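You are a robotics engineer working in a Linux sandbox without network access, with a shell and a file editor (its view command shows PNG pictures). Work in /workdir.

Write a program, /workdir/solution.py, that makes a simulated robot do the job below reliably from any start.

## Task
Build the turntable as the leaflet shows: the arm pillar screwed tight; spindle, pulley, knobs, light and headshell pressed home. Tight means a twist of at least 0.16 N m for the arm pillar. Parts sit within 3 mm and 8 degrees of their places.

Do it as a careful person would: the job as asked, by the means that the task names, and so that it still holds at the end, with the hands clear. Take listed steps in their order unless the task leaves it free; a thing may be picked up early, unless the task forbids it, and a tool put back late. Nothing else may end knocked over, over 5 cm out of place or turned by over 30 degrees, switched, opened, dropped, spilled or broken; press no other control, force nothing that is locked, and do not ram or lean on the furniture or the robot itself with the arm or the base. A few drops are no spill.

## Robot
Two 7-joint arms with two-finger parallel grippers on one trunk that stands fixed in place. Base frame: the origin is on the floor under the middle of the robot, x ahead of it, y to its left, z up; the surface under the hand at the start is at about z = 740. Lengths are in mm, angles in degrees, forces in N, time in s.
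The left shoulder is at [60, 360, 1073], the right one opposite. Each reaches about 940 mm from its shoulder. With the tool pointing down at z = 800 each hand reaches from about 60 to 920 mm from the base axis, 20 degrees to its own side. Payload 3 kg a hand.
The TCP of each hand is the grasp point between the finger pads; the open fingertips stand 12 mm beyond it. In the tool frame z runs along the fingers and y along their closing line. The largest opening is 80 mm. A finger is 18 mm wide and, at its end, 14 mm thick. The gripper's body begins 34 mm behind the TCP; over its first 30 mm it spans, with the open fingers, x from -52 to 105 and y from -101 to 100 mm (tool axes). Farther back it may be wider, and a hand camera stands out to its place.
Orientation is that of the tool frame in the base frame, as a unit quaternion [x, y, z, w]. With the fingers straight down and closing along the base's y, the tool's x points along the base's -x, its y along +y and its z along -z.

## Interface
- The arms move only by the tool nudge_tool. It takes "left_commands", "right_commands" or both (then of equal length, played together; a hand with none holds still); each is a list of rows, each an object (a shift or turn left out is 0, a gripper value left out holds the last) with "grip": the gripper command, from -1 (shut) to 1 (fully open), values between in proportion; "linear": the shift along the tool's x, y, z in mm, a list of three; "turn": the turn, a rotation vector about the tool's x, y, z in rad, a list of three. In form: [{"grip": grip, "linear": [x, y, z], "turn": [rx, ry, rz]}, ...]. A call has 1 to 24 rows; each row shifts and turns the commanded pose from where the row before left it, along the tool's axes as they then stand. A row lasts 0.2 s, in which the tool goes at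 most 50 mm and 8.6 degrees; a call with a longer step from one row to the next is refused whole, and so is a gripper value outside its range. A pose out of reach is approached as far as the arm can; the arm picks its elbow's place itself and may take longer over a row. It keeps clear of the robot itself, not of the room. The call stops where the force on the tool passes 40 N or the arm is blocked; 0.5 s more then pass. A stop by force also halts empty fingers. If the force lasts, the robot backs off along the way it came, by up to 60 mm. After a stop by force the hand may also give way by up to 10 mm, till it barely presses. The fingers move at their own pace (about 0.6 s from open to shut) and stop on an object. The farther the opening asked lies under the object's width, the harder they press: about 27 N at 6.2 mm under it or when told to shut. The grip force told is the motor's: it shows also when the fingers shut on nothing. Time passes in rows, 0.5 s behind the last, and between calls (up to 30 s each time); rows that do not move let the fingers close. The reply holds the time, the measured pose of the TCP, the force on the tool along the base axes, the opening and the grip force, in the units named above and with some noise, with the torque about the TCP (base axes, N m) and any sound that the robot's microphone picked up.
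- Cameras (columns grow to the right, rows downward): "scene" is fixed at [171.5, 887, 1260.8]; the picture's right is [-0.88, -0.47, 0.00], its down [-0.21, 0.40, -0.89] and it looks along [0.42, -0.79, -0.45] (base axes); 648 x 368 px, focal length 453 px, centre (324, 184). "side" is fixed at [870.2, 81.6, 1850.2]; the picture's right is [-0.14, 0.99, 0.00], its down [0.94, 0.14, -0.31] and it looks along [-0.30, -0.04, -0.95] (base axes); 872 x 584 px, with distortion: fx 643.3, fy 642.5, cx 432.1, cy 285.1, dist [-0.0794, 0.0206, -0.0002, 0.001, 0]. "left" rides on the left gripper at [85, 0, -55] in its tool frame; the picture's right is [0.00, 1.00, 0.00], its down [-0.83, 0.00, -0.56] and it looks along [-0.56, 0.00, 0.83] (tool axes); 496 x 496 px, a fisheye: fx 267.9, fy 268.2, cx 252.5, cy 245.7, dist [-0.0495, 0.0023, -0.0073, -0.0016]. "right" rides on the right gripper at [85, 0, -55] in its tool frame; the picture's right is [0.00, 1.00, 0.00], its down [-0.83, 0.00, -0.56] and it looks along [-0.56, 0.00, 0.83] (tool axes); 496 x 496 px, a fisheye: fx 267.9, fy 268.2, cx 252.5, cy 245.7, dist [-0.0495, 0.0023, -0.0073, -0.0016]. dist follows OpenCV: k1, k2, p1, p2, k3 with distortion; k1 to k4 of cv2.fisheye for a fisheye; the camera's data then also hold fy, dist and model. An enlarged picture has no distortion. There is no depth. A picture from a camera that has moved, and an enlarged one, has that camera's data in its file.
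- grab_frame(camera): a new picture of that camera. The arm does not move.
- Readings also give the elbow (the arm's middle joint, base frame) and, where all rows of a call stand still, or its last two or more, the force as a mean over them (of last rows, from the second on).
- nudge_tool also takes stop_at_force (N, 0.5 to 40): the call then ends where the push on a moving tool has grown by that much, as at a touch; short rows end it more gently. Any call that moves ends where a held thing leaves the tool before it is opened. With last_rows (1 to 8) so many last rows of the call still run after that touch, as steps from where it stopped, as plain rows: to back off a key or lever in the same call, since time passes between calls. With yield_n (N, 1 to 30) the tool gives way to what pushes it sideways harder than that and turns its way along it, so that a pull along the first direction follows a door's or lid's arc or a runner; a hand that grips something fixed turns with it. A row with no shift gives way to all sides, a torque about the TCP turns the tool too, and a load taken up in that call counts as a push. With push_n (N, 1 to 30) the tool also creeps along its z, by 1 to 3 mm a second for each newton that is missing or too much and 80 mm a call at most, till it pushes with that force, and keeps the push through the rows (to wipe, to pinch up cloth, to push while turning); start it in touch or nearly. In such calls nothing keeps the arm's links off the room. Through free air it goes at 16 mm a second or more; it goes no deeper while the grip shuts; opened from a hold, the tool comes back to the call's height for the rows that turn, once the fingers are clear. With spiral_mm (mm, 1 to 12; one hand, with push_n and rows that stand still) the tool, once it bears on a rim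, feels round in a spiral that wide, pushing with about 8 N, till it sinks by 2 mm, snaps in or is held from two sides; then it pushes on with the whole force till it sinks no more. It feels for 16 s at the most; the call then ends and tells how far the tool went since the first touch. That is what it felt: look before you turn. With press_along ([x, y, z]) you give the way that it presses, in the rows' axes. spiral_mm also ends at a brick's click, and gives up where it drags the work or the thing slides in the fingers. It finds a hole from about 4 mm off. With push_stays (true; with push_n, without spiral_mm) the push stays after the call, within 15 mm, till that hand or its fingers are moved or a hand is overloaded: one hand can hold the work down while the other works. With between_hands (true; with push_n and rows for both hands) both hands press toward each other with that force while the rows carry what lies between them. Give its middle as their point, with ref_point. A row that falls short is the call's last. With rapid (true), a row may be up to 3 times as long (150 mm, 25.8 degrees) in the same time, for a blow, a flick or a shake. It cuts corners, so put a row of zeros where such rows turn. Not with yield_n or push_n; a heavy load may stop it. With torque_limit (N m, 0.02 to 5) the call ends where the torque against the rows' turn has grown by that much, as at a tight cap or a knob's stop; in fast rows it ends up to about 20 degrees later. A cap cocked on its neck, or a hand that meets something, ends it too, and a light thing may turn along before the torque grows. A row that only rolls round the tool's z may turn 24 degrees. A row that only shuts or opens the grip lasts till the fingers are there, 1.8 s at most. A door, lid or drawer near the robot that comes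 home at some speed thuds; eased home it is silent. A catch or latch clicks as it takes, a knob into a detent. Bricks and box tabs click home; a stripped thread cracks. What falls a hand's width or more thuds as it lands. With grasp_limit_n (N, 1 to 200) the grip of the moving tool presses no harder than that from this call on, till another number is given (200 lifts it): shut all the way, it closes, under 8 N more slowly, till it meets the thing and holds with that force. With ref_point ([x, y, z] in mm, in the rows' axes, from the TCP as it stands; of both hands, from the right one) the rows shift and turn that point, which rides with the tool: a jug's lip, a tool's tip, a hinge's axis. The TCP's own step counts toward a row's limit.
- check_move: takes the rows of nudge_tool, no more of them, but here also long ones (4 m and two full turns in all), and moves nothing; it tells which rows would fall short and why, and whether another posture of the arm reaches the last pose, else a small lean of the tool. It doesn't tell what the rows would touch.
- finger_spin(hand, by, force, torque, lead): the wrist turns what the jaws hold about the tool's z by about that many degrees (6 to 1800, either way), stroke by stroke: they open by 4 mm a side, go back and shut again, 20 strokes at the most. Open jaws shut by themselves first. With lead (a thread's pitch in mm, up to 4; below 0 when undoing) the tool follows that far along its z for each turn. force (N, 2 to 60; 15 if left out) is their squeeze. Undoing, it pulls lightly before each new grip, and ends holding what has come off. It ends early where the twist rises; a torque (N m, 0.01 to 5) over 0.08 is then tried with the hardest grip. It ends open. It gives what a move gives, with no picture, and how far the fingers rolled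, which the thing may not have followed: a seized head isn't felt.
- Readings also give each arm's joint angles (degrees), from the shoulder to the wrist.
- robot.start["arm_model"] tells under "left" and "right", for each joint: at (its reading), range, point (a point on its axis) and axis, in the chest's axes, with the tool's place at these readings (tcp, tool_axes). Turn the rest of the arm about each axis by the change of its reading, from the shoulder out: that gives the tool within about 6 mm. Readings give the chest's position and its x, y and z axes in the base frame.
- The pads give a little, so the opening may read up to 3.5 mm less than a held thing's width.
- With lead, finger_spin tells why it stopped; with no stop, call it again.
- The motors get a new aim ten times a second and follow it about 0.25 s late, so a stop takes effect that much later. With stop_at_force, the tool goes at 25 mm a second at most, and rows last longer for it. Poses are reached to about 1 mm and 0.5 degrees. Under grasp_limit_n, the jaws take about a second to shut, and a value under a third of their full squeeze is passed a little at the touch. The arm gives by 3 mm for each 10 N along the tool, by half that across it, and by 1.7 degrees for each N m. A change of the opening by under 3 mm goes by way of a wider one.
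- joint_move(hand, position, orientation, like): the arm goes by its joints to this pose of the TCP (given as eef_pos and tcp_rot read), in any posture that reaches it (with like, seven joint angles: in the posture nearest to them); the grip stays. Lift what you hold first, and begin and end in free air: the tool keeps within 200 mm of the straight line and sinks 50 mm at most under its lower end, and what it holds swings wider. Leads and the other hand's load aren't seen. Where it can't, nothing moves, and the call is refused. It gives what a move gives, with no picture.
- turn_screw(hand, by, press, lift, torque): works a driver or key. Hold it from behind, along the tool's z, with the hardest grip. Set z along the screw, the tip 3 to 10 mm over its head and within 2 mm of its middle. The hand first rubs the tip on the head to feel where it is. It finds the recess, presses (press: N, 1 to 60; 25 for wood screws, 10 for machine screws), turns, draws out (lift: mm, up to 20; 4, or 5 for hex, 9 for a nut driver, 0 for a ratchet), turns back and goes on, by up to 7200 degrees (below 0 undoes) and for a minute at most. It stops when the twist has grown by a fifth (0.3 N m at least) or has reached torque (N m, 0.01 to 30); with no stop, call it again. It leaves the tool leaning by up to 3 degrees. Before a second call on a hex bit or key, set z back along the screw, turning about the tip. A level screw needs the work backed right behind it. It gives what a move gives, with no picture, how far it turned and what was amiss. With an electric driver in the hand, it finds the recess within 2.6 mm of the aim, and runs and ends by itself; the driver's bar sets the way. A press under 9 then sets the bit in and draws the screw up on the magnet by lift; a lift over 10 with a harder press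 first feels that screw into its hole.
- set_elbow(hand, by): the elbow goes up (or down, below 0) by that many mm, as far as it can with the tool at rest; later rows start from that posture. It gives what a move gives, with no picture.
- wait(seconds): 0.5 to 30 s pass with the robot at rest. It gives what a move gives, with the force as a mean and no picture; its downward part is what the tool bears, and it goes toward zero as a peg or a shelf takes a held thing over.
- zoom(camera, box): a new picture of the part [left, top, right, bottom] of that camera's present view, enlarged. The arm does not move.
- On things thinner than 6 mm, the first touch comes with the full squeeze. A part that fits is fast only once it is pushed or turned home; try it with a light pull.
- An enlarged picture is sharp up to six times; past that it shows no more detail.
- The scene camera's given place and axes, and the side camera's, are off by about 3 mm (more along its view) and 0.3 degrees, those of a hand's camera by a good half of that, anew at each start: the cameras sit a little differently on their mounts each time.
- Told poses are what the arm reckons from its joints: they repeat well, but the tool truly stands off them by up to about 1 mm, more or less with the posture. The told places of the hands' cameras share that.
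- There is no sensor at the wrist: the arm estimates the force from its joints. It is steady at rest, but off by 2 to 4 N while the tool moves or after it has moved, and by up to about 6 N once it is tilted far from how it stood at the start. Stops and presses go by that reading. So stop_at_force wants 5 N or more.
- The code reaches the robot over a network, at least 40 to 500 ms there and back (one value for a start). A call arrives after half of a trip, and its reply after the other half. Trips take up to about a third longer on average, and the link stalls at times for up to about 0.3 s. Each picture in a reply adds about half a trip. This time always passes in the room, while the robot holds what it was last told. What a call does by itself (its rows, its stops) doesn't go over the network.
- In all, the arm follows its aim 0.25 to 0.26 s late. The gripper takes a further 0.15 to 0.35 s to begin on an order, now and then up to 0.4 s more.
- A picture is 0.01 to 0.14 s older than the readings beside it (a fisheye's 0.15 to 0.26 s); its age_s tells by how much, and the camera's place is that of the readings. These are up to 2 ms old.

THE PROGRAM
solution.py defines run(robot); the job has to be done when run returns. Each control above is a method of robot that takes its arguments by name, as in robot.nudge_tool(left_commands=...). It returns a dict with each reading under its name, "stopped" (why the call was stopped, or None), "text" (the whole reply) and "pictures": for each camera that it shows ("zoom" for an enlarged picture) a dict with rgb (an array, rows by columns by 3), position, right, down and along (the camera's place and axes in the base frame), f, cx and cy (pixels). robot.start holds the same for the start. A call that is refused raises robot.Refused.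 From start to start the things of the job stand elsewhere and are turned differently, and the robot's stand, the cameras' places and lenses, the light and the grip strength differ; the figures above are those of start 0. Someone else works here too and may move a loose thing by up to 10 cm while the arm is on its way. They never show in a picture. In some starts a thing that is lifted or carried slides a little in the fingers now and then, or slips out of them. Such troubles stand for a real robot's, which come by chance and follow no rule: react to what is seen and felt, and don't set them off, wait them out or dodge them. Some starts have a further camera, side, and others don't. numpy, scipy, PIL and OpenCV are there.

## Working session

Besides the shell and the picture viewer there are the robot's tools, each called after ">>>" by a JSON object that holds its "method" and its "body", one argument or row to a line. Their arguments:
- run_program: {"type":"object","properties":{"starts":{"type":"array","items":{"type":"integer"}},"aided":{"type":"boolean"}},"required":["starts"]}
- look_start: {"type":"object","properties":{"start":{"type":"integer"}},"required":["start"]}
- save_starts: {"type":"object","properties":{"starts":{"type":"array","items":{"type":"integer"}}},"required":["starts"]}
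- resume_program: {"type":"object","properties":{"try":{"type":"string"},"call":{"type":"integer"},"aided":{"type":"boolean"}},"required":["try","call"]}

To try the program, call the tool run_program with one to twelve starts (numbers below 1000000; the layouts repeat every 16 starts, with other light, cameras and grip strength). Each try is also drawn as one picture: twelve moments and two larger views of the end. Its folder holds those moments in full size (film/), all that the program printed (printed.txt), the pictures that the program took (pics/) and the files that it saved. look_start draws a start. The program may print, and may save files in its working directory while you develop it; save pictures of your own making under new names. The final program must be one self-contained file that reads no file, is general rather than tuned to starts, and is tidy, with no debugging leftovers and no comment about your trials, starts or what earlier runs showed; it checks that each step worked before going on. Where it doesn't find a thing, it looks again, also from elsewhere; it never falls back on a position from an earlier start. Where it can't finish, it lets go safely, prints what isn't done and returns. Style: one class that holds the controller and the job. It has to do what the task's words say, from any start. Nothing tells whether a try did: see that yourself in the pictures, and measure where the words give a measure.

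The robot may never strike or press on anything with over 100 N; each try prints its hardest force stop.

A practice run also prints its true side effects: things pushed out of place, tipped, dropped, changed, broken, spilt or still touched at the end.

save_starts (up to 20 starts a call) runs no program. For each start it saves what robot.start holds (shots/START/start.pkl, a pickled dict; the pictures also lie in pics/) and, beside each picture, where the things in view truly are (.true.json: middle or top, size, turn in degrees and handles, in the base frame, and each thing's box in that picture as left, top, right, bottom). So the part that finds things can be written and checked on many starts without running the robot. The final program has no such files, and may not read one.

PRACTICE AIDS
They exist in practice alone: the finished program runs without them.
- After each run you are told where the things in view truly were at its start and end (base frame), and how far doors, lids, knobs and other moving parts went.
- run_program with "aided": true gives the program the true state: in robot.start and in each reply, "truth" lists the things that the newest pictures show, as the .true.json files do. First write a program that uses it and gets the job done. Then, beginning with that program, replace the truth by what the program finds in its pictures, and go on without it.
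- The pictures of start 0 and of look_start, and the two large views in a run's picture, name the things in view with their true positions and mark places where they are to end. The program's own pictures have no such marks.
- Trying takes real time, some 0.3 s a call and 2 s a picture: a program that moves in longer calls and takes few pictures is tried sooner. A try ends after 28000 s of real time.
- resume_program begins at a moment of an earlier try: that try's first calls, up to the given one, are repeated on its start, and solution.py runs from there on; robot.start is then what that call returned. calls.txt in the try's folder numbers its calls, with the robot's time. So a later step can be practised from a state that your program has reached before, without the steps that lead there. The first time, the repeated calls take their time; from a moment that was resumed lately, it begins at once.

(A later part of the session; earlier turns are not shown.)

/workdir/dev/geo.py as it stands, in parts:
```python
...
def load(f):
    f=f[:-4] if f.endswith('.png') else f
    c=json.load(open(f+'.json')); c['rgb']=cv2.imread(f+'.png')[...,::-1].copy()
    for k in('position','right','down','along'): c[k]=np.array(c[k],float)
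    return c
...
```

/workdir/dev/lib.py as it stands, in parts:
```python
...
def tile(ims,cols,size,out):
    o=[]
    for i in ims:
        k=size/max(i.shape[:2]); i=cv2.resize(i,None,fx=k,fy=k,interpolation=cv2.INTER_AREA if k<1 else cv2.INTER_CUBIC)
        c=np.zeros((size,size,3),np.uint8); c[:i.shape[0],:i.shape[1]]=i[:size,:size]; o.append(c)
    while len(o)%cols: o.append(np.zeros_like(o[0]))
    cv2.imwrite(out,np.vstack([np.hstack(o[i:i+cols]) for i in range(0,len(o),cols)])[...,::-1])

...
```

```bash
cd /workdir; cat dev/p2_vis.py; cat dev/lib.py; cat dev/base.py
```

```text
# ---------------------------------------------------------------- fitting shapes to pictures

def project(view, points):
    """Pixels of base-frame points in an enlarged picture; points behind the camera land far outside."""
    local = (points - view.eye) @ view.axes.T
    depth = np.maximum(local[..., 2:], 1e-3)
    return view.focal * local[..., :2] / depth + view.centre


def in_picture(view, pixels, border=3):
    return ((pixels >= border) & (pixels < np.array(view.rgb.shape[1::-1]) - border)).all(-1)


def sample(image, pixels):
    """Interpolated values of an image at a two-dimensional array of pixels."""
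    grid = np.clip(pixels, -9, 9999).astype(np.float32)
    return cv2.remap(image, grid[..., 0], grid[..., 1], cv2.INTER_LINEAR)


def shades(rgb):
    """Log brightness, redness and blueness, which a colour cast or a shadow only shifts."""
    log = np.log(rgb.astype(np.float32) + 10)
    return np.dstack([log.mean(2), log[..., 0] - log[..., 1], log[..., 2] - log[..., 1]])


def edge_tensor(view):
    """The colour structure tensor of a picture, in units of the picture's own grain."""
    if view.tensor is None:
        image = cv2.GaussianBlur(shades(view.rgb) * np.float32([1, 1.2, 1.2]), (0, 0), 1.2)
        gx, gy = cv2.Sobel(image, -1, 1, 0, scale=0.125), cv2.Sobel(image, -1, 0, 1, scale=0.125)
        tensor = np.dstack([(gx * gx).sum(2), (gx * gy).sum(2), (gy * gy).sum(2)])
        grain = np.sqrt(np.percentile(tensor[..., 0] + tensor[..., 2], 40))
        view.tensor = tensor / np.float32(np.clip(2.5 * grain, 0.006, 0.02)) ** 2
    return view.tensor


def edge_field(view, blur):
    """Edge directions as doubled angles with lengths up to 1, spread over some pixels."""
    xx, xy, yy = np.moveaxis(edge_tensor(view), 2, 0)
    field = np.dstack([xx - yy, 2 * xy]) / (xx + yy + 2)[..., None]
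    return cv2.GaussianBlur(field, (0, 0), blur) * np.float32(math.hypot(1, blur / 1.6))


def outline(view, shape, where, spacing, screens=()):
    """The visible edge points of a placed shape and their tangents, in the shape's own frame."""
    back = inv(where)
    eye = apply(back, view.eye)
    points, tangents = (np.vstack(part) for part in zip(*(solid_edges(s, eye, spacing) for s in shape)))
    keep = in_picture(view, project(view, apply(where, points)))
    points, tangents = points[keep], tangents[keep]
    keep = ~hidden(points, eye, shape + moved(view.screens + list(screens), back))
    return points[keep], tangents[keep]


def edge_normals(view, points, tangents):
    """The pixels of edge points and the edge's unit normal at each."""
    pixels = project(view, points)
    along = unit(project(view, points + 0.1 * tangents) - pixels)
    return pixels, np.stack([-along[..., 1], along[..., 0]], -1)


def search(views, shape, centre, reach, step, yaws=(0,), rises=(0,), spacing=1.5, screens=()):
    """The pose near `centre`, on a grid of shifts and turns, whose outline meets most edges."""
    span = np.arange(-reach, reach + step / 2, step)
    offsets = np.array(list(itertools.product(span, span, rises)))
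    fields = [edge_field(v, max(1.0, 0.5 * step * v.focal / norm(v.eye - centre[:3, 3]))) for v in views]
    best_score, best = -1.0, centre
    for yaw in yaws:
        where = pose(centre[:3, 3], turn("z", yaw) @ centre[:3, :3])
        score, count = np.zeros(len(offsets)), 0
        for view, field in zip(views, fields):
            points, tangents = outline(view, shape, where, spacing, screens)
            if len(points):
                points = apply(where, points)
                nx, ny = edge_normals(view, points, tangents @ where[:3, :3].T)[1].T
                found = sample(field, project(view, points + offsets[:, None]))
                score += found[..., 0] @ (nx * nx - ny * ny) + found[..., 1] @ (2 * nx * ny)
                count += len(points)
        if count and score.max() / count > best_score:
            best_score, best = score.max() / count, shifted(where, offsets[score.argmax()])
    return best


def nearest_edges(view, pixels, normals, window):
    """For each outline point: the offset to the likeliest edge along its normal, and its strength."""
    steps = np.arange(-2.5 * window - 1, 2.5 * window + 1.1, 0.5)
    xx, xy, yy = np.moveaxis(sample(edge_tensor(view), pixels[:, None] + steps[:, None] * normals[:, None]), 2, 0)
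    nx, ny = normals[:, :1], normals[:, 1:]
    across = np.maximum(xx * nx * nx + 2 * xy * nx * ny + yy * ny * ny, 0)
    response = np.sqrt(across)
    excess = np.maximum(response - 1.5 * np.sqrt(np.maximum(xx + yy - across, 0)), 0)
    strength = (excess ** 2 / (excess ** 2 + 1))[:, 1:-1]
    before, here, after = response[:, :-2], response[:, 1:-1], response[:, 2:]
    merit = strength * ((here >= before) & (here > after)) * np.exp(-0.5 * (steps[1:-1] / window) ** 2)
    pick = np.arange(len(pixels)), merit.argmax(1)
    bend = np.minimum(before[pick] - 2 * here[pick] + after[pick], -1e-6)
    offset = steps[1:-1][pick[1]] + np.clip(0.25 * (before[pick] - after[pick]) / bend, -0.25, 0.25)
    return offset, strength[pick] * (merit[pick] > 0)


def refine(views, shape, start, spread, prior=None, axes=None, window=1.0, spacing=1.0, screens=()):
    """Fit a shape to the edges in some pictures; returns its pose and the share of its outline that was met.

    spread holds the expected distance from the prior pose along and about the given axes (mm, degrees).
    Each picture may also be off a little as a whole, as the arm's reckoning is.
    """
    prior = start if prior is None else prior
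    axes = np.eye(3) if axes is None else axes
    stiffness = np.r_[1 / np.array(spread[:3]), 1 / np.radians(spread[3:]), np.full(2 * len(views), 1 / 0.15)] ** 2
    where, slack, share = start.copy(), np.zeros((len(views), 2)), 0.0
    for round_ in range(9):
        if round_ % 4 == 0:
            outlines = [outline(view, shape, where, spacing, screens) for view in views]
        away = np.r_[(where[:3, 3] - prior[:3, 3]) @ axes,
                     Rotation.from_matrix(where[:3, :3] @ prior[:3, :3].T).as_rotvec() @ axes, slack.ravel()]
        matrix, pull, met, count = np.diag(stiffness), -stiffness * away, 0.0, 0
        for index, (view, (points, tangents)) in enumerate(zip(views, outlines)):
            if len(points) < 8:
                continue
            points = apply(where, points)
            pixels, normals = edge_normals(view, points, tangents @ where[:3, :3].T)
            scale = view.focal / ((points - view.eye) @ view.axes[2])
            width = max(1.2, max(0.2, window * 0.65 ** round_) * np.median(scale))
            offset, strength = nearest_edges(view, pixels + slack[index] * scale[:, None], normals, width)
            weight = strength / (1 + (offset / (0.6 * width)) ** 2) ** 2 * 30 / len(points) / 0.1 ** 2
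            tilt = (normals * (pixels - view.centre)).sum(1, keepdims=True) / view.focal
            outward = normals @ view.axes[:2] - tilt * view.axes[2]
            rows = np.zeros((len(points), len(stiffness)))
            rows[:, :3], rows[:, 3:6] = outward @ axes, np.cross(points - where[:3, 3], outward) @ axes
            rows[:, 6 + 2 * index:8 + 2 * index] = normals
            matrix += rows.T @ (rows * weight[:, None])
            pull += rows.T @ (weight * offset / scale)
            met, count = met + (strength * (np.abs(offset) < 1.3 * width)).sum(), count + len(points)
        step = np.linalg.solve(matrix, pull)
        where = pose(where[:3, 3] + axes @ step[:3],
                     Rotation.from_rotvec(axes @ step[3:6]).as_matrix() @ where[:3, :3])
        slack += step[6:].reshape(-1, 2)
        share = met / max(count, 20)
    return where, share

import pickle,json,sys,os
for f in ('p0_head','p1_geom','p2_vis'): exec(open(os.path.dirname(os.path.abspath(__file__))+f'/{f}.py').read())
_al=unit(np.array([-85.,0,125])); MOUNT=np.array([[0,1,0],np.cross(_al,[0,1,0]),_al])
def mkview(c,off=(0,0,0),rot=(0,0,0),screens=()):
    ax=np.array([c['right'],c['down'],c['along']],float); R=ax.T@MOUNT
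    u,_,vt=np.linalg.svd(R); R=u@vt
    tool=pose(np.array(c['position'])-R@[85,0,-55],R)
    ax=MOUNT@Rotation.from_rotvec(rot).as_matrix().T@R.T
    return Data(rgb=c['rgb'],eye=np.array(c['position'])+R@np.array(off,float),axes=ax,focal=c['f'],centre=np.array([c['cx'],c['cy']]),tensor=None,screens=moved(screens,tool),tool=tool,tag=c.get('tag',''),width=c.get('width',80),raw=c)
def loadpic(f):
    c=json.load(open(f+'.json')); c['rgb']=cv2.imread(f+'.png')[...,::-1].copy(); return c
def draw(v,shape,where,spacing=1.0,k=1,gam=.7,screens=()):
    im=(255*(v.rgb/255.)**gam).astype(np.uint8)
    if k!=1: im=cv2.resize(im,None,fx=k,fy=k,interpolation=cv2.INTER_CUBIC)
    p,t=outline(v,shape,where,spacing,screens)
    for u in project(v,apply(where,p)):
        u=(u+.5)*k-.5; cv2.circle(im,(int(u[0]*8),int(u[1]*8)),8,(0,255,0),-1,cv2.LINE_AA,3)
    return im
def tile(ims,cols,size,out):
    o=[]
    for i in ims:
        k=size/max(i.shape[:2]); i=cv2.resize(i,None,fx=k,fy=k,interpolation=cv2.INTER_AREA if k<1 else cv2.INTER_CUBIC)
        c=np.zeros((size,size,3),np.uint8); c[:i.shape[0],:i.shape[1]]=i[:size,:size]; o.append(c)
    while len(o)%cols: o.append(np.zeros_like(o[0]))
    cv2.imwrite(out,np.vstack([np.hstack(o[i:i+cols]) for i in range(0,len(o),cols)])[...,::-1])

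from scipy.spatial import cKDTree
def adjust(build,p0,sig,rounds=5,window=.5,spacing=.5,show=True):
    """build(params dict)-> list of (view,shape,where). Gauss-Newton with numeric derivatives."""
    names=list(p0); x=np.array([p0[k] for k in names],float); x0=x.copy(); sg=np.array([sig.get(k,sig['*']) for k in names],float)
    def allpts(v,sh,w):
        eye=apply(inv(w),v.eye); P,T=(np.vstack(a) for a in zip(*(solid_edges(s,eye,spacing) for s in sh)))
        return P,T
    cache={}
    for it in range(rounds):
        items=build(dict(zip(names,x))); M=[]
        for i,(v,sh,w) in enumerate(items):
            key=id(v.rgb); v.tensor=cache.get(key)
            P,T=outline(v,sh,w,spacing); 
            if len(P)<5: M.append(None); continue
            px,n=edge_normals(v,apply(w,P),T@w[:3,:3].T); sc=v.focal/((apply(w,P)-v.eye)@v.axes[2]); wd=max(1.2,max(.2,window*.7**it)*np.median(sc))
            o,s=nearest_edges(v,px,n,wd); cache[key]=v.tensor
            M.append((P,px+n*o[:,None],n,sc,s/(1+(o/(.6*wd))**2)**2))
        def res(xx):
            out=[]
            for (v,sh,w),m in zip(build(dict(zip(names,xx))),M):
                if m is None: continue
                P,T=allpts(v,sh,w); j=cKDTree(P).query(m[0])[1]
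                px,n=edge_normals(v,apply(w,P[j]),T[j]@w[:3,:3].T); n*=np.sign((n*m[2]).sum(1))[:,None]
                out.append(((m[1]-px)*n).sum(1)/m[3]*np.sqrt(m[4]*40/len(px))/.1)
            return np.concatenate(out)
        r=res(x); J=np.array([(res(x+np.eye(len(x))[k]*.01)-r)/.01 for k in range(len(x))]).T
        J[np.abs(J)>400]=0
        A=J.T@J+np.diag(1/sg**2); x=x-np.linalg.solve(A,J.T@r+(x-x0)/sg**2)
    sd=np.sqrt(np.diag(inv(A)))
    if show: print(', '.join(f'{k}={a:.2f}({b:.2f})' for k,a,b in zip(names,x,sd) if not k.startswith('_')))
    return dict(zip(names,x))
import math, time, pickle
import numpy as np, cv2
from scipy.spatial.transform import Rotation as Rot
CAM=np.array([85.,0,-55]); ALONG=np.array([-.5625,0,.8268])
def down(yaw, tilt=0):
    return Rot.from_euler('z',yaw,degrees=True).as_matrix()@Rot.from_euler('y',-tilt,degrees=True).as_matrix()@np.diag([-1.,1,-1])
class Dev:
    def __init__(s,robot):
        s.r=robot; s.last=robot.start; s.n=0; s.t0=time.time(); s.log=[]
        s.truth={t['name']:t for t in robot.start.get('truth',[])}
        s.cmd={h:s.pose(h) for h in('left','right')}
    def call(s,name,**k):
        r=getattr(s.r,name)(**k); s.n+=1
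        if 'left_eef_pos' in r: s.last=r
        if r.get('stopped'): print('  stopped',name,r['stopped'])
        for t in r.get('truth',[]) or []: s.truth[t['name']]=t
        return r
    def extra(s,r):
        return {k:v for k,v in r.items() if not k.startswith(('stop','left_','right_','chest','left j','right j')) and k not in('text','truth','pictures','stopped','time')}
    def pose(s,h):
        return np.array(s.last[h+'_eef_pos'],float), Rot.from_quat(s.last[h+'_tcp_rot']).as_matrix()
    def rows(s,h,p,R,step=45,ang=8):
        p0,R0=s.cmd[h]; rv=Rot.from_matrix(R0.T@R).as_rotvec()
        n=max(1,math.ceil(np.linalg.norm(p-p0)/step),math.ceil(np.degrees(np.linalg.norm(rv))/ang))
        out=[]
        for i in range(n):
            Ri=R0@Rot.from_rotvec(rv*i/n).as_matrix()
            out.append({'linear':list(map(float,Ri.T@(p-p0)/n)),'turn':list(map(float,rv/n))})
        return out
    def show(s,h,tag,r=None):
        q,Q=s.pose(h)
        print(f'{s.n} {tag}',h,q,'F',s.last[h+'_ft_force'],'M',s.last[h+'_moment'],'w',s.last[h+'_grip_width'],s.last[h+'_gripper_force'],s.extra(r) if r else '')
    def move(s,h,p,R=None,grip=None,step=45,quiet=False,**k):
        p=np.array(p,float)
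        if R is None: R=s.cmd[h][1]
        rows=s.rows(h,p,R,step)
        if grip is not None: rows[0]['grip']=grip
        for i in range(0,len(rows),24):
            r=s.call('nudge_tool',**{h+'_commands':rows[i:i+24]},**k)
        q,Q=s.pose(h); ang=np.degrees(Rot.from_matrix(Q.T@R).magnitude())
        s.cmd[h]=(p,R) if np.linalg.norm(q-p)<2 and ang<1.5 and not r.get('stopped') else (q,Q if ang>1.5 else R)
        if not quiet: print(f'{s.n} move',h,np.round(p,1),'err',np.round(q-p,1),round(ang,2),'F',s.last[h+'_ft_force'],'w',s.last[h+'_grip_width'],np.round(s.last[h+'_joint angles']),s.extra(r) or '')
        return r
    def view(s,h,tgt,yaw,dist,tilt=0):
        R=down(yaw,tilt); p=np.array(tgt,float)-R@(ALONG*dist+CAM)
        return p,R
    def zoom(s,h,half=60,c=(252.5,245.7)):
        return s.call('zoom',camera=h,box=[int(c[0]-half),int(c[1]-half),int(c[0]+half),int(c[1]+half)])
    def snap(s,h,P,rad,tag=''):
        p,R=s.pose(h); d=R.T@(np.array(P,float)-p)-CAM
        x,y,z=d[1],d@[-.8268,0,-.5625],d@ALONG
        th=math.atan2(math.hypot(x,y),z); k=268*th*(1-.0495*th*th)/max(math.hypot(x,y),1e-9)
        u,v=252.5+k*x,245.7+k*y; half=max(30,268*rad/np.linalg.norm(d))
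        r=s.call('zoom',camera=h,box=[max(0,int(u-half)),max(0,int(v-half)),min(496,int(u+half)),min(496,int(v+half))])
        pic=dict(r['pictures']['zoom']); pic.update(tag=tag,hand=h,tcp=p,R=R,width=s.last[h+'_grip_width'],joints=s.last[h+'_joint angles'])
        s.log.append(pic); return pic
    def dump(s): pickle.dump(s.log,open('log.pkl','wb'))
```

```bash
cd /workdir; cat dev/t5.py; python3 -c "
import pickle
L=pickle.load(open('runs/008_start6/log.pkl','rb'))
for i,c in enumerate(L): print(i,c['tag'],c['hand'],c['tcp'],c['width'],round(c['f']))
T=pickle.load(open('truth16.pkl','rb'))
for k,v in T[6].items(): print(k,v)
"
```

```text
def run(robot):
    d=Dev(robot)
    d.call('nudge_tool',left_commands=[{'grip':0}],right_commands=[{'grip':0}])
    for h in('left','right'): d.snap(h,d.pose(h)[0]+[0,0,-2],40,'pads')
    # leaflet and holder
    d.move('right',[560,-300,1050],down(0),grip=1)
    d.move('left',[600,330,1000],down(-25,10),grip=1); d.snap('left',[900,60,860],290,'leaf')
    d.move('left',[800,400,1000],down(-75,15)); d.snap('left',[900,100,860],260,'leaf')
    d.move('left',[700,400,1000],down(50,10)); d.snap('left',[900,800,860],320,'leaf2')
    d.move('left',[560,300,1050],down(0))
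    d.move('right',[600,-200,1000],down(20,10)); d.snap('right',[900,60,860],290,'leaf')
    d.move('right',[600,-150,930],down(0,-10)); d.snap('right',[647,-146,760],115,'holder')
    d.move('right',[647,-200,900],down(90,0)); d.snap('right',[647,-146,760],115,'holder')
    jobs={'left':[('platter',779,0)],'right':[('record weight',759,0),('spindle',798,0),('tonearm',782,1)]}
    for h,sg,o in(('left',1,'right'),('right',-1,'left')):
        d.move(h,[560,300*sg,1050],down(0))
        d.move(o,[560,-300*sg,1050],down(0))
        d.move(o,[560,-150*sg,1030],down(90*sg,56))
        for n,z,ori in jobs[h]:
            for attempt in range(2):
                T=d.truth
                c=np.array(T[n]['centre'],float); yaw=T[n]['yaw']+90 if ori else 0
                if n=='tonearm': c[:2]+=35*np.array([np.cos(np.radians(yaw)),np.sin(np.radians(yaw))])
                print('==',n)
                R=down(yaw); g=[c[0],c[1],z]
                d.move(h,[c[0],c[1],900],R,grip=0.35,quiet=True)
                for dz in(70,45,25,0):
                    d.move(h,[c[0],c[1],z+dz],R,quiet=True,stop_at_force=10); d.snap(h,c,32 if n not in('platter','tonearm') else 90,n+':table'); print(dz,d.truth[n]['centre'])
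                r=d.call('nudge_tool',**{h+'_commands':[{'grip':-1}]}); d.show(h,'shut',r)
                if d.last[h+'_grip_width']>3: break
            d.snap(h,c,32 if n not in('platter','tonearm') else 90,n+':held')
            d.move(h,[c[0],c[1],900],R,step=25)
            S=np.array([560,110*sg,1020.]); mid=S+[0,0,c[2]-z]; rad=max(T[n]['size'])*.55+3
            if n=='tonearm': mid[0]-=35
            d.move(h,S,down(-88*sg if n not in('tonearm',) else 0))
            d.snap(h,mid,rad,n+':own')
            d.move(o,[560,-110*sg,mid[2]+40],quiet=True); d.snap(o,mid,rad,n+':side')
            if n=='tonearm':
                for k in(-55,45): d.snap(o,mid+[k,0,0],38,n+f':side{k}')
            d.move(o,[560,-70*sg,mid[2]-110],quiet=True); d.snap(o,mid,rad,n+':below')
            d.move(o,[560,-110*sg,mid[2]+40],quiet=True)
            if ori:
                d.move(h,S,down(-80)); d.snap(o,S,45,n+':side2')
                d.move(h,S,down(80)); d.snap(o,S,45,n+':side3'); break
            d.move(o,[560,-150*sg,1030],quiet=True)
            d.move(h,[c[0],c[1],900],R,quiet=True)
            d.move(h,[c[0],c[1],z+15],R,quiet=True)
            d.move(h,g,R,step=5,stop_at_force=8)
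            r=d.call('nudge_tool',**{h+'_commands':[{'grip':0.4}]})
            d.move(h,[c[0],c[1],900],R,step=25,quiet=True)
        d.move(o,[560,-300*sg,1050],down(0))
    d.dump()
0 pads left [ 548.8  178.8 1010.2] 39.9 431
1 pads right [ 530.6 -202.8 1024. ] 39.9 431
2 leaf left [599.9 330.  999.6] 79.9 182
3 leaf left [ 800.3  399.5 1000.4] 79.9 116
4 leaf2 left [ 699.9  400.  1000.4] 79.9 174
5 leaf right [ 599.8 -200.5  999.8] 79.9 189
6 holder right [ 599.4 -150.2  929.7] 79.9 482
7 holder right [ 646.9 -200.6  899.8] 79.9 416
8 platter:table left [584.  340.2 849.4] 54.1 339
9 platter:table left [584.4 340.1 823.8] 54.1 267
10 platter:table left [584.5 340.  804.2] 54.1 116
11 platter:table left [584.3 340.2 779.3] 54.1 116
12 platter:held left [584.2 340.2 779.1] 36.6 116
13 platter:own left [ 559.3  109.9 1020.6] 0.0 116
14 platter:side right [ 559.6 -149.1 1030.3] 79.9 874
15 platter:below right [560.  -70.8 890.8] 79.9 528
16 record weight:table right [ 375.7 -112.1  830.2] 54.1 1183
17 record weight:table right [ 375.8 -112.2  804.9] 54.1 1007
18 record weight:table right [ 375.9 -112.5  784.9] 54.1 858
19 record weight:table right [ 375.9 -112.4  760. ] 54.1 657
20 record weight:held right [ 376.  -112.8  760. ] 31.4 657
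21 record weight:own right [ 561.  -110.2 1021. ] 31.4 796
22 record weight:side left [ 560.1  110.4 1053.1] 55.4 1850
23 record weight:below left [559.5  70.3 902.3] 55.4 1611
24 spindle:table right [ 459.9 -288.3  867.1] 54.5 1249
25 spindle:table right [ 460.2 -288.2  841.8] 54.5 1093
26 spindle:table right [ 460.2 -289.1  822.2] 54.5 946
27 spindle:table right [ 460.7 -289.3  797.1] 54.5 755
28 spindle:held right [ 460.5 -289.4  797.1] 6.3 754
29 spindle:own right [ 559.8 -110.2 1020. ] 6.3 530
30 spindle:side left [ 559.3  110.2 1038.7] 55.4 1796
31 spindle:below left [559.5  70.1 888.3] 55.4 1314
32 tonearm:table right [ 697.7 -163.7  852.1] 53.5 307
33 tonearm:table right [ 697.9 -163.7  827.6] 53.5 223
34 tonearm:table right [ 698.  -163.6  807.9] 53.5 116
35 tonearm:table right [ 698.3 -164.1  782.8] 53.5 116
36 tonearm:held right [ 698.2 -164.1  782.8] 22.4 116
37 tonearm:own right [ 560.4 -110.8 1019.1] 22.4 116
38 tonearm:side left [ 559.2  110.  1051.8] 55.4 840
39 tonearm:side-55 left [ 559.2  110.  1051.8] 55.4 1850
40 tonearm:side45 left [ 559.2  110.  1051.8] 55.4 1850
41 tonearm:below left [559.1  70.1 902.1] 55.4 571
42 tonearm:side2 left [ 559.1  110.1 1051.2] 55.4 1692
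43 tonearm:side3 left [ 559.1  110.2 1051.2] 55.4 1701
turntable plinth {'name': 'turntable plinth', 'centre': [561.0, 80.0, 769.0], 'size': [280.0, 210.0, 58.0], 'yaw': 171.0, 'tilt': 0, 'foot_top_z': [740.0, 798.0], 'box': [62, 38, 284, 282]}
idler wheel {'name': 'idler wheel', 'centre': [768.0, 182.0, 747.0], 'size': [39.0, 39.0, 15.0], 'yaw': -32.0, 'tilt': 0, 'foot_top_z': [740.0, 755.0], 'box': [242, 281, 266, 302]}
platter {'name': 'platter', 'centre': [585.0, 341.0, 760.0], 'size': [165.0, 165.0, 40.0], 'yaw': 70.0, 'tilt': 0, 'foot_top_z': [740.0, 780.0], 'handles': [[585.0, 341.0, 772.0]], 'box': [309, 120, 429, 246]}
record weight {'name': 'record weight', 'centre': [375.0, -113.0, 751.0], 'size': [44.0, 44.0, 22.0], 'yaw': -83.0, 'tilt': 0, 'foot_top_z': [740.0, 762.0], 'box': [26, 46, 74, 97]}
arm rest {'name': 'arm rest', 'centre': [639.0, -117.0, 781.0], 'size': [18.0, 14.0, 66.0], 'yaw': -76.0, 'tilt': 0, 'foot_top_z': [748.0, 814.0], 'box': [47, 226, 72, 252]}
tonearm {'name': 'tonearm', 'centre': [663.0, -173.0, 773.0], 'size': [24.0, 26.0, 149.0], 'yaw': -76.0, 'tilt': 90, 'foot_top_z': [760.0, 786.0], 'box': [25, 204, 70, 281]}
counterweight {'name': 'counterweight', 'centre': [625.0, -255.0, 751.0], 'size': [22.0, 22.0, 18.0], 'yaw': -126.0, 'tilt': 90, 'foot_top_z': [740.0, 762.0], 'box': [16, 214, 29, 232]}
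spindle {'name': 'spindle', 'centre': [459.0, -289.0, 776.0], 'size': [22.0, 22.0, 72.0], 'yaw': -174.0, 'tilt': 0, 'foot_top_z': [740.0, 812.0], 'box': [-18, 136, 3, 163]}
motor pulley {'name': 'motor pulley', 'centre': [744.0, 368.0, 748.0], 'size': [16.0, 16.0, 15.0], 'yaw': 56.0, 'tilt': 0, 'foot_top_z': [740.0, 755.0], 'box': [359, 272, 371, 285]}
arm pillar {'name': 'arm pillar', 'centre': [723.0, -274.0, 766.0], 'size': [30.0, 30.0, 52.0], 'yaw': 16.0, 'tilt': 0, 'foot_top_z': [740.0, 792.0], 'box': [23, 255, 42, 280]}
headshell {'name': 'headshell', 'centre': [584.0, -315.0, 750.0], 'size': [18.0, 21.0, 47.0], 'yaw': -58.0, 'tilt': 90, 'foot_top_z': [740.0, 761.0], 'box': [-6, 194, 10, 220]}
stylus light {'name': 'stylus light', 'centre': [498.0, -277.0, 765.0], 'size': [14.0, 14.0, 51.0], 'yaw': 116.0, 'tilt': 0, 'foot_top_z': [740.0, 791.0], 'box': [-13, 158, 7, 179]}
volume knob {'name': 'volume knob', 'centre': [907.0, 315.0, 749.0], 'size': [19.0, 19.0, 18.0], 'yaw': 79.0, 'tilt': 0, 'foot_top_z': [740.0, 758.0], 'box': [313, 334, 325, 346]}
pitch knob {'name': 'pitch knob', 'centre': [737.0, 411.0, 749.0], 'size': [19.0, 19.0, 18.0], 'yaw': -82.0, 'tilt': 0, 'foot_top_z': [740.0, 758.0], 'box': [381, 268, 394, 283]}
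turntable parts holder {'name': 'turntable parts holder', 'centre': [647.0, -146.0, 757.0], 'size': [110.0, 200.0, 35.0], 'yaw': -76.0, 'tilt': 0, 'foot_top_z': [740.0, 775.0], 'box': [18, 156, 115, 287]}
leaflet {'name': 'leaflet', 'centre': [909.0, 60.0, 873.0], 'size': [420.0, 193.0, 265.0], 'yaw': -90.0, 'tilt': 0, 'foot_top_z': [740.0, 1005.0], 'box': [76, 297, 318, 437]}
```

View /workdir/start0/pics/000_side.png

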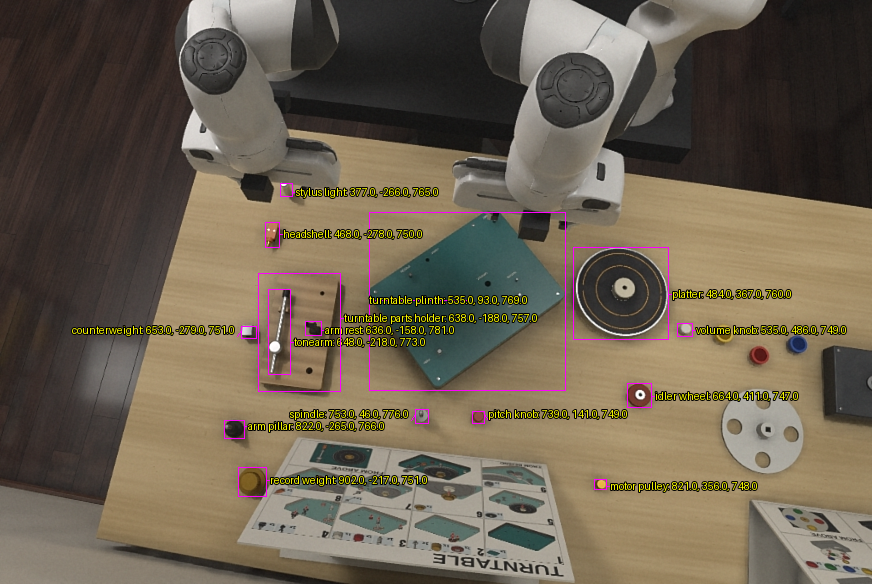

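```bash
cd /workdir; cat > /tmp/a.py <<'E'
exec(open('dev/lib.py').read().replace("os.path.dirname(os.path.abspath(__file__))","'dev'"))
L=pickle.load(open('runs/008_start6/log.pkl','rb'))
g=lambda i:(255*(L[i]['rgb']/255.)**.75).astype(np.uint8)
tile([g(i) for i in (0,1,6,7,22,23,38,39,40,42,43,41)],4,496,'pics/m1.png')
E
sed -i "s#os.path.dirname(os.path.abspath(__file__))#'/workdir/dev'#" dev/lib.py; python3 /tmp/a.py
```

```text
(no output)
```

View /workdir/pics/m1.png

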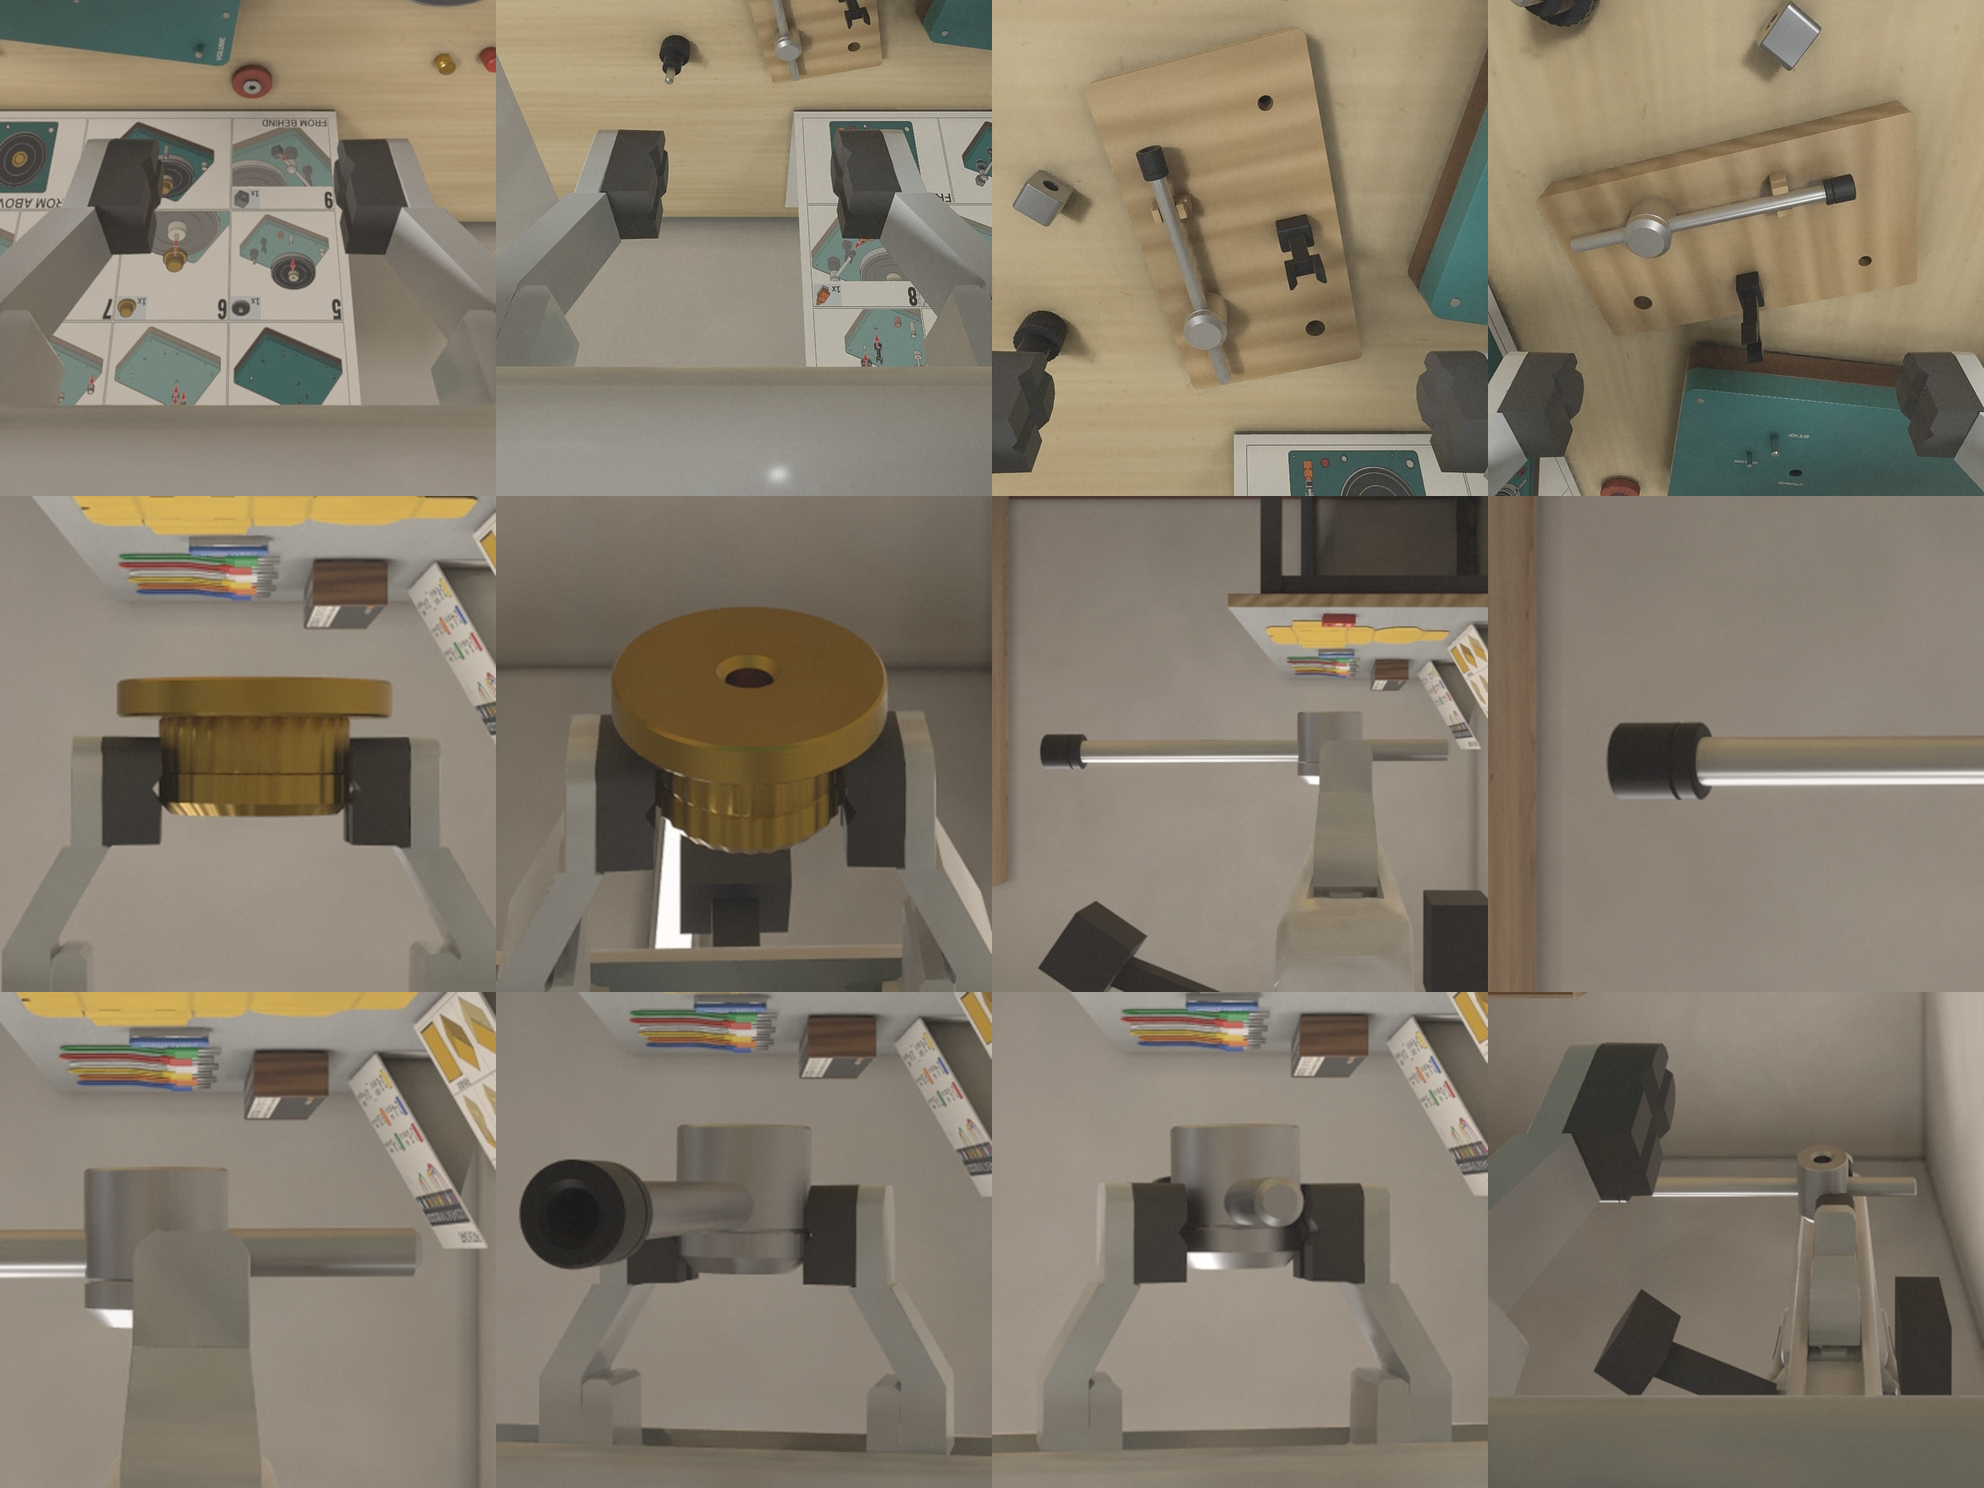

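```bash
cd /workdir; cat > /tmp/a.py <<'E'
exec(open('dev/lib.py').read())
L=pickle.load(open('runs/008_start6/log.pkl','rb'))
g=lambda i:(255*(L[i]['rgb']/255.)**.55).astype(np.uint8)
tile([g(41)[20:240,50:230],g(0)[120:280,60:220],g(1)[110:270,310:470],g(30),g(31),g(29)],3,600,'pics/m1.png')
E
python3 /tmp/a.py
```

```text
(no output)
```

View /workdir/pics/m1.png

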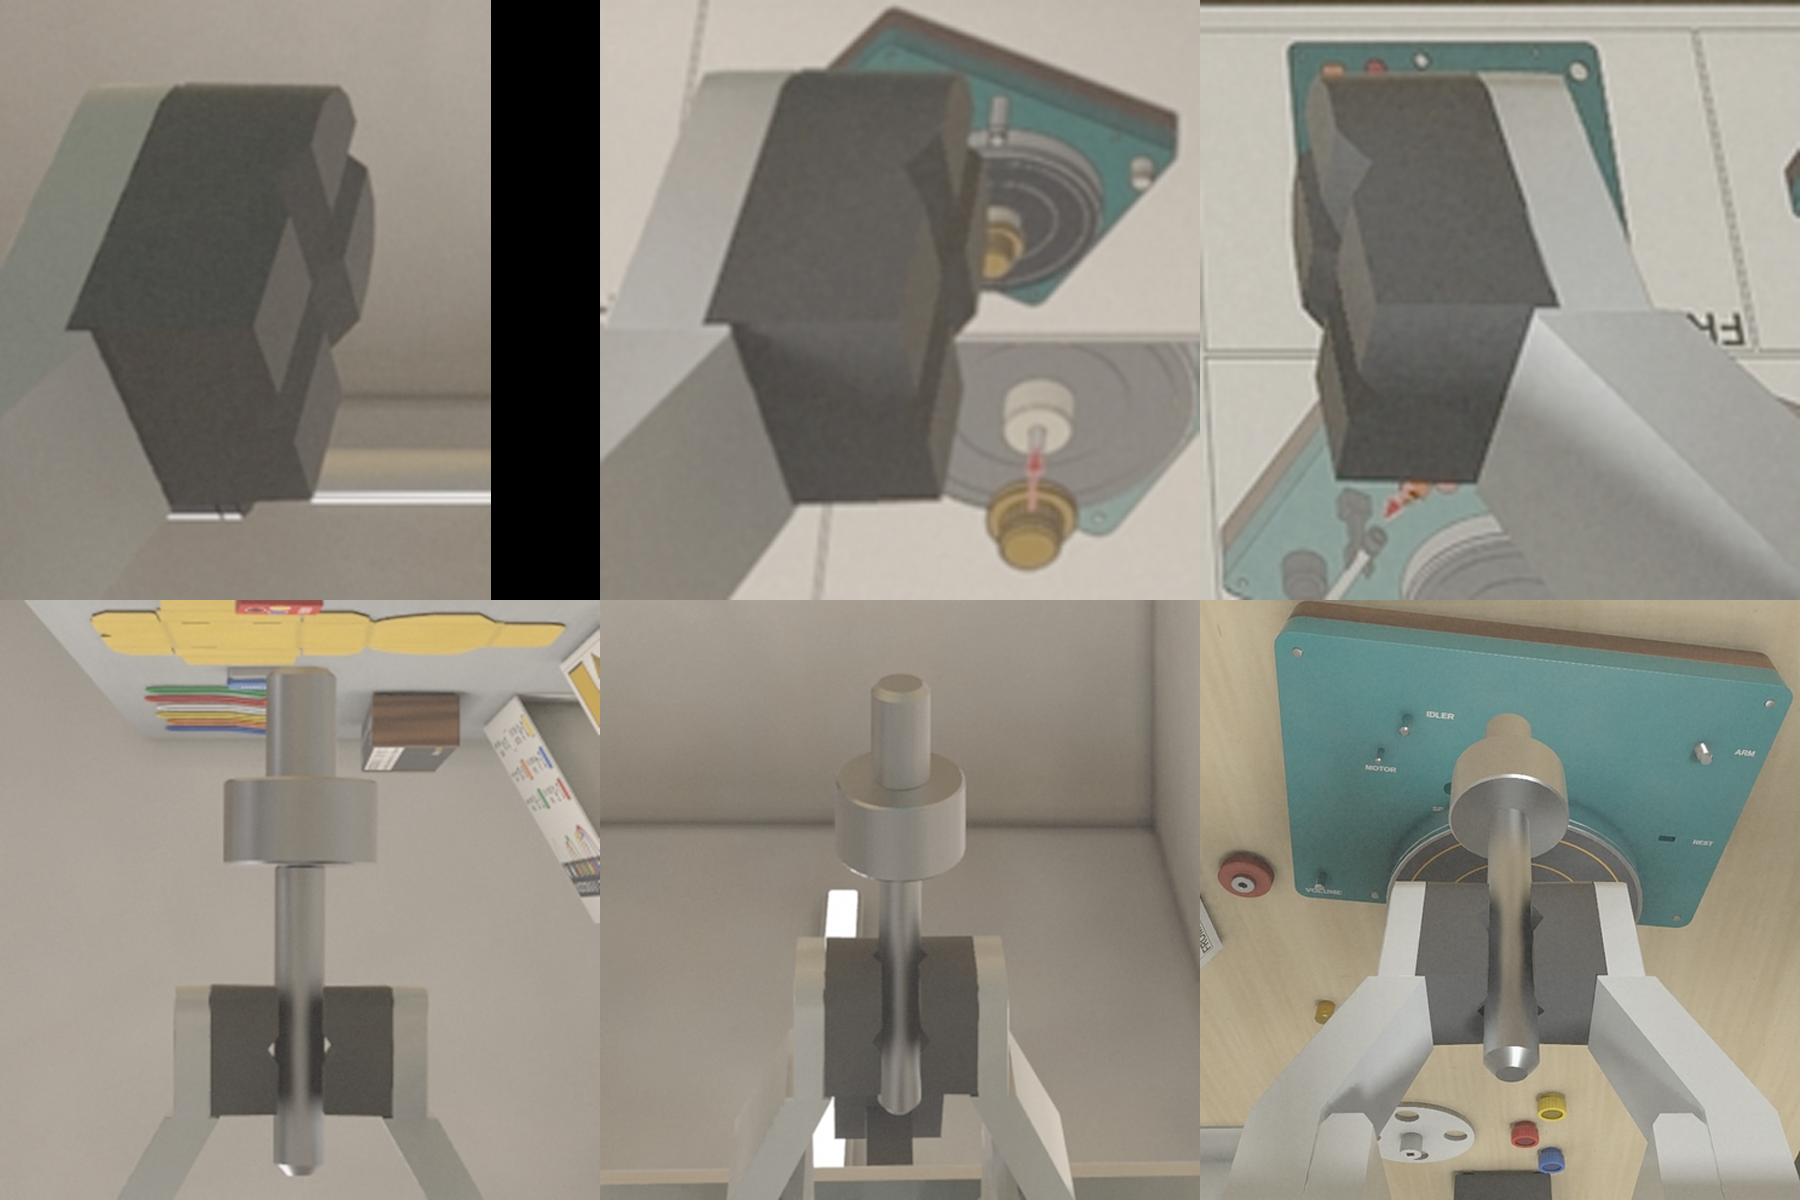

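```bash
cd /workdir; cat > /tmp/a.py <<'E'
exec(open('dev/lib.py').read())
L6=pickle.load(open('runs/006_start0/log.pkl','rb'))
print([(i,c['tag'],c['hand'],c['width'],round(c['f'])) for i,c in enumerate(L6)])
L=pickle.load(open('runs/008_start6/log.pkl','rb'))
pics=[('a'+c['hand'][0],c) for c in L6 if c['tag'].startswith(('fing','own','pads','w'))]+[('b'+c['hand'][0],c) for c in L[:2]]
print([(k,c['tag']) for k,c in pics])
E
python3 /tmp/a.py
```

```text
[(0, 'hand_y', 'left', 79.9, 381), (1, 'hand_y', 'left', 79.9, 1850), (2, 'hand_x', 'left', 79.9, 381), (3, 'hand_x', 'left', 79.9, 1422), (4, 'hand_x', 'left', 79.9, 1850), (5, 'hand_x', 'left', 79.9, 1850), (6, 'hand_45', 'left', 79.9, 1552), (7, 'fingers', 'left', 79.9, 116), (8, 'fingers', 'left', 40.0, 385), (9, 'fingers', 'left', 15.9, 618), (10, 'fingers', 'left', 0.0, 886), (11, 'fingers', 'left', 79.9, 116), (12, 'plinth', 'left', 79.9, 213), (13, 'spindle', 'left', 79.9, 1850), (14, 'motor', 'left', 79.9, 1833), (15, 'idler', 'left', 79.9, 1850), (16, 'volume', 'left', 79.9, 1283), (17, 'pitch', 'left', 79.9, 1779), (18, 'light', 'left', 79.9, 1809), (19, 'rest', 'left', 79.9, 1850), (20, 'arm', 'left', 79.9, 1850), (21, 's1', 'left', 79.9, 1372), (22, 's2', 'left', 79.9, 1819), (23, 's3', 'left', 79.9, 1483), (24, 's4', 'left', 79.9, 1506), (25, 'plinth', 'left', 79.9, 212), (26, 'spindle', 'left', 79.9, 1850), (27, 'motor', 'left', 79.9, 1840), (28, 'idler', 'left', 79.9, 1850), (29, 'volume', 'left', 79.9, 1443), (30, 'pitch', 'left', 79.9, 1850), (31, 'light', 'left', 79.9, 1850), (32, 'rest', 'left', 79.9, 1850), (33, 'arm', 'left', 79.9, 1744), (34, 's1', 'left', 79.9, 1139), (35, 's2', 'left', 79.9, 1481), (36, 's3', 'left', 79.9, 1829), (37, 's4', 'left', 79.9, 1646), (38, 'plinth', 'left', 79.9, 214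), (39, 'spindle', 'left', 79.9, 1850), (40, 'motor', 'left', 79.9, 1850), (41, 'idler', 'left', 79.9, 1850), (42, 'volume', 'left', 79.9, 1826), (43, 'pitch', 'left', 79.9, 1840), (44, 'light', 'left', 79.9, 1850), (45, 'rest', 'left', 79.9, 1728), (46, 'arm', 'left', 79.9, 1587), (47, 's1', 'left', 79.9, 1424), (48, 's2', 'left', 79.9, 1120), (49, 's3', 'left', 79.9, 1476), (50, 's4', 'left', 79.9, 1850), (51, 'plinth', 'left', 79.9, 215), (52, 'spindle', 'left', 79.9, 1850), (53, 'motor', 'left', 79.9, 1850), (54, 'idler', 'left', 79.9, 1850), (55, 'volume', 'left', 79.9, 1492), (56, 'pitch', 'left', 79.9, 1744), (57, 'light', 'left', 79.9, 1833), (58, 'rest', 'left', 79.9, 1713), (59, 'arm', 'left', 79.9, 1722), (60, 's1', 'left', 79.9, 1773), (61, 's2', 'left', 79.9, 1481), (62, 's3', 'left', 79.9, 1146), (63, 's4', 'left', 79.9, 1518)]
[('al', 'fingers'), ('al', 'fingers'), ('al', 'fingers'), ('al', 'fingers'), ('al', 'fingers'), ('bl', 'pads'), ('br', 'pads')]
```

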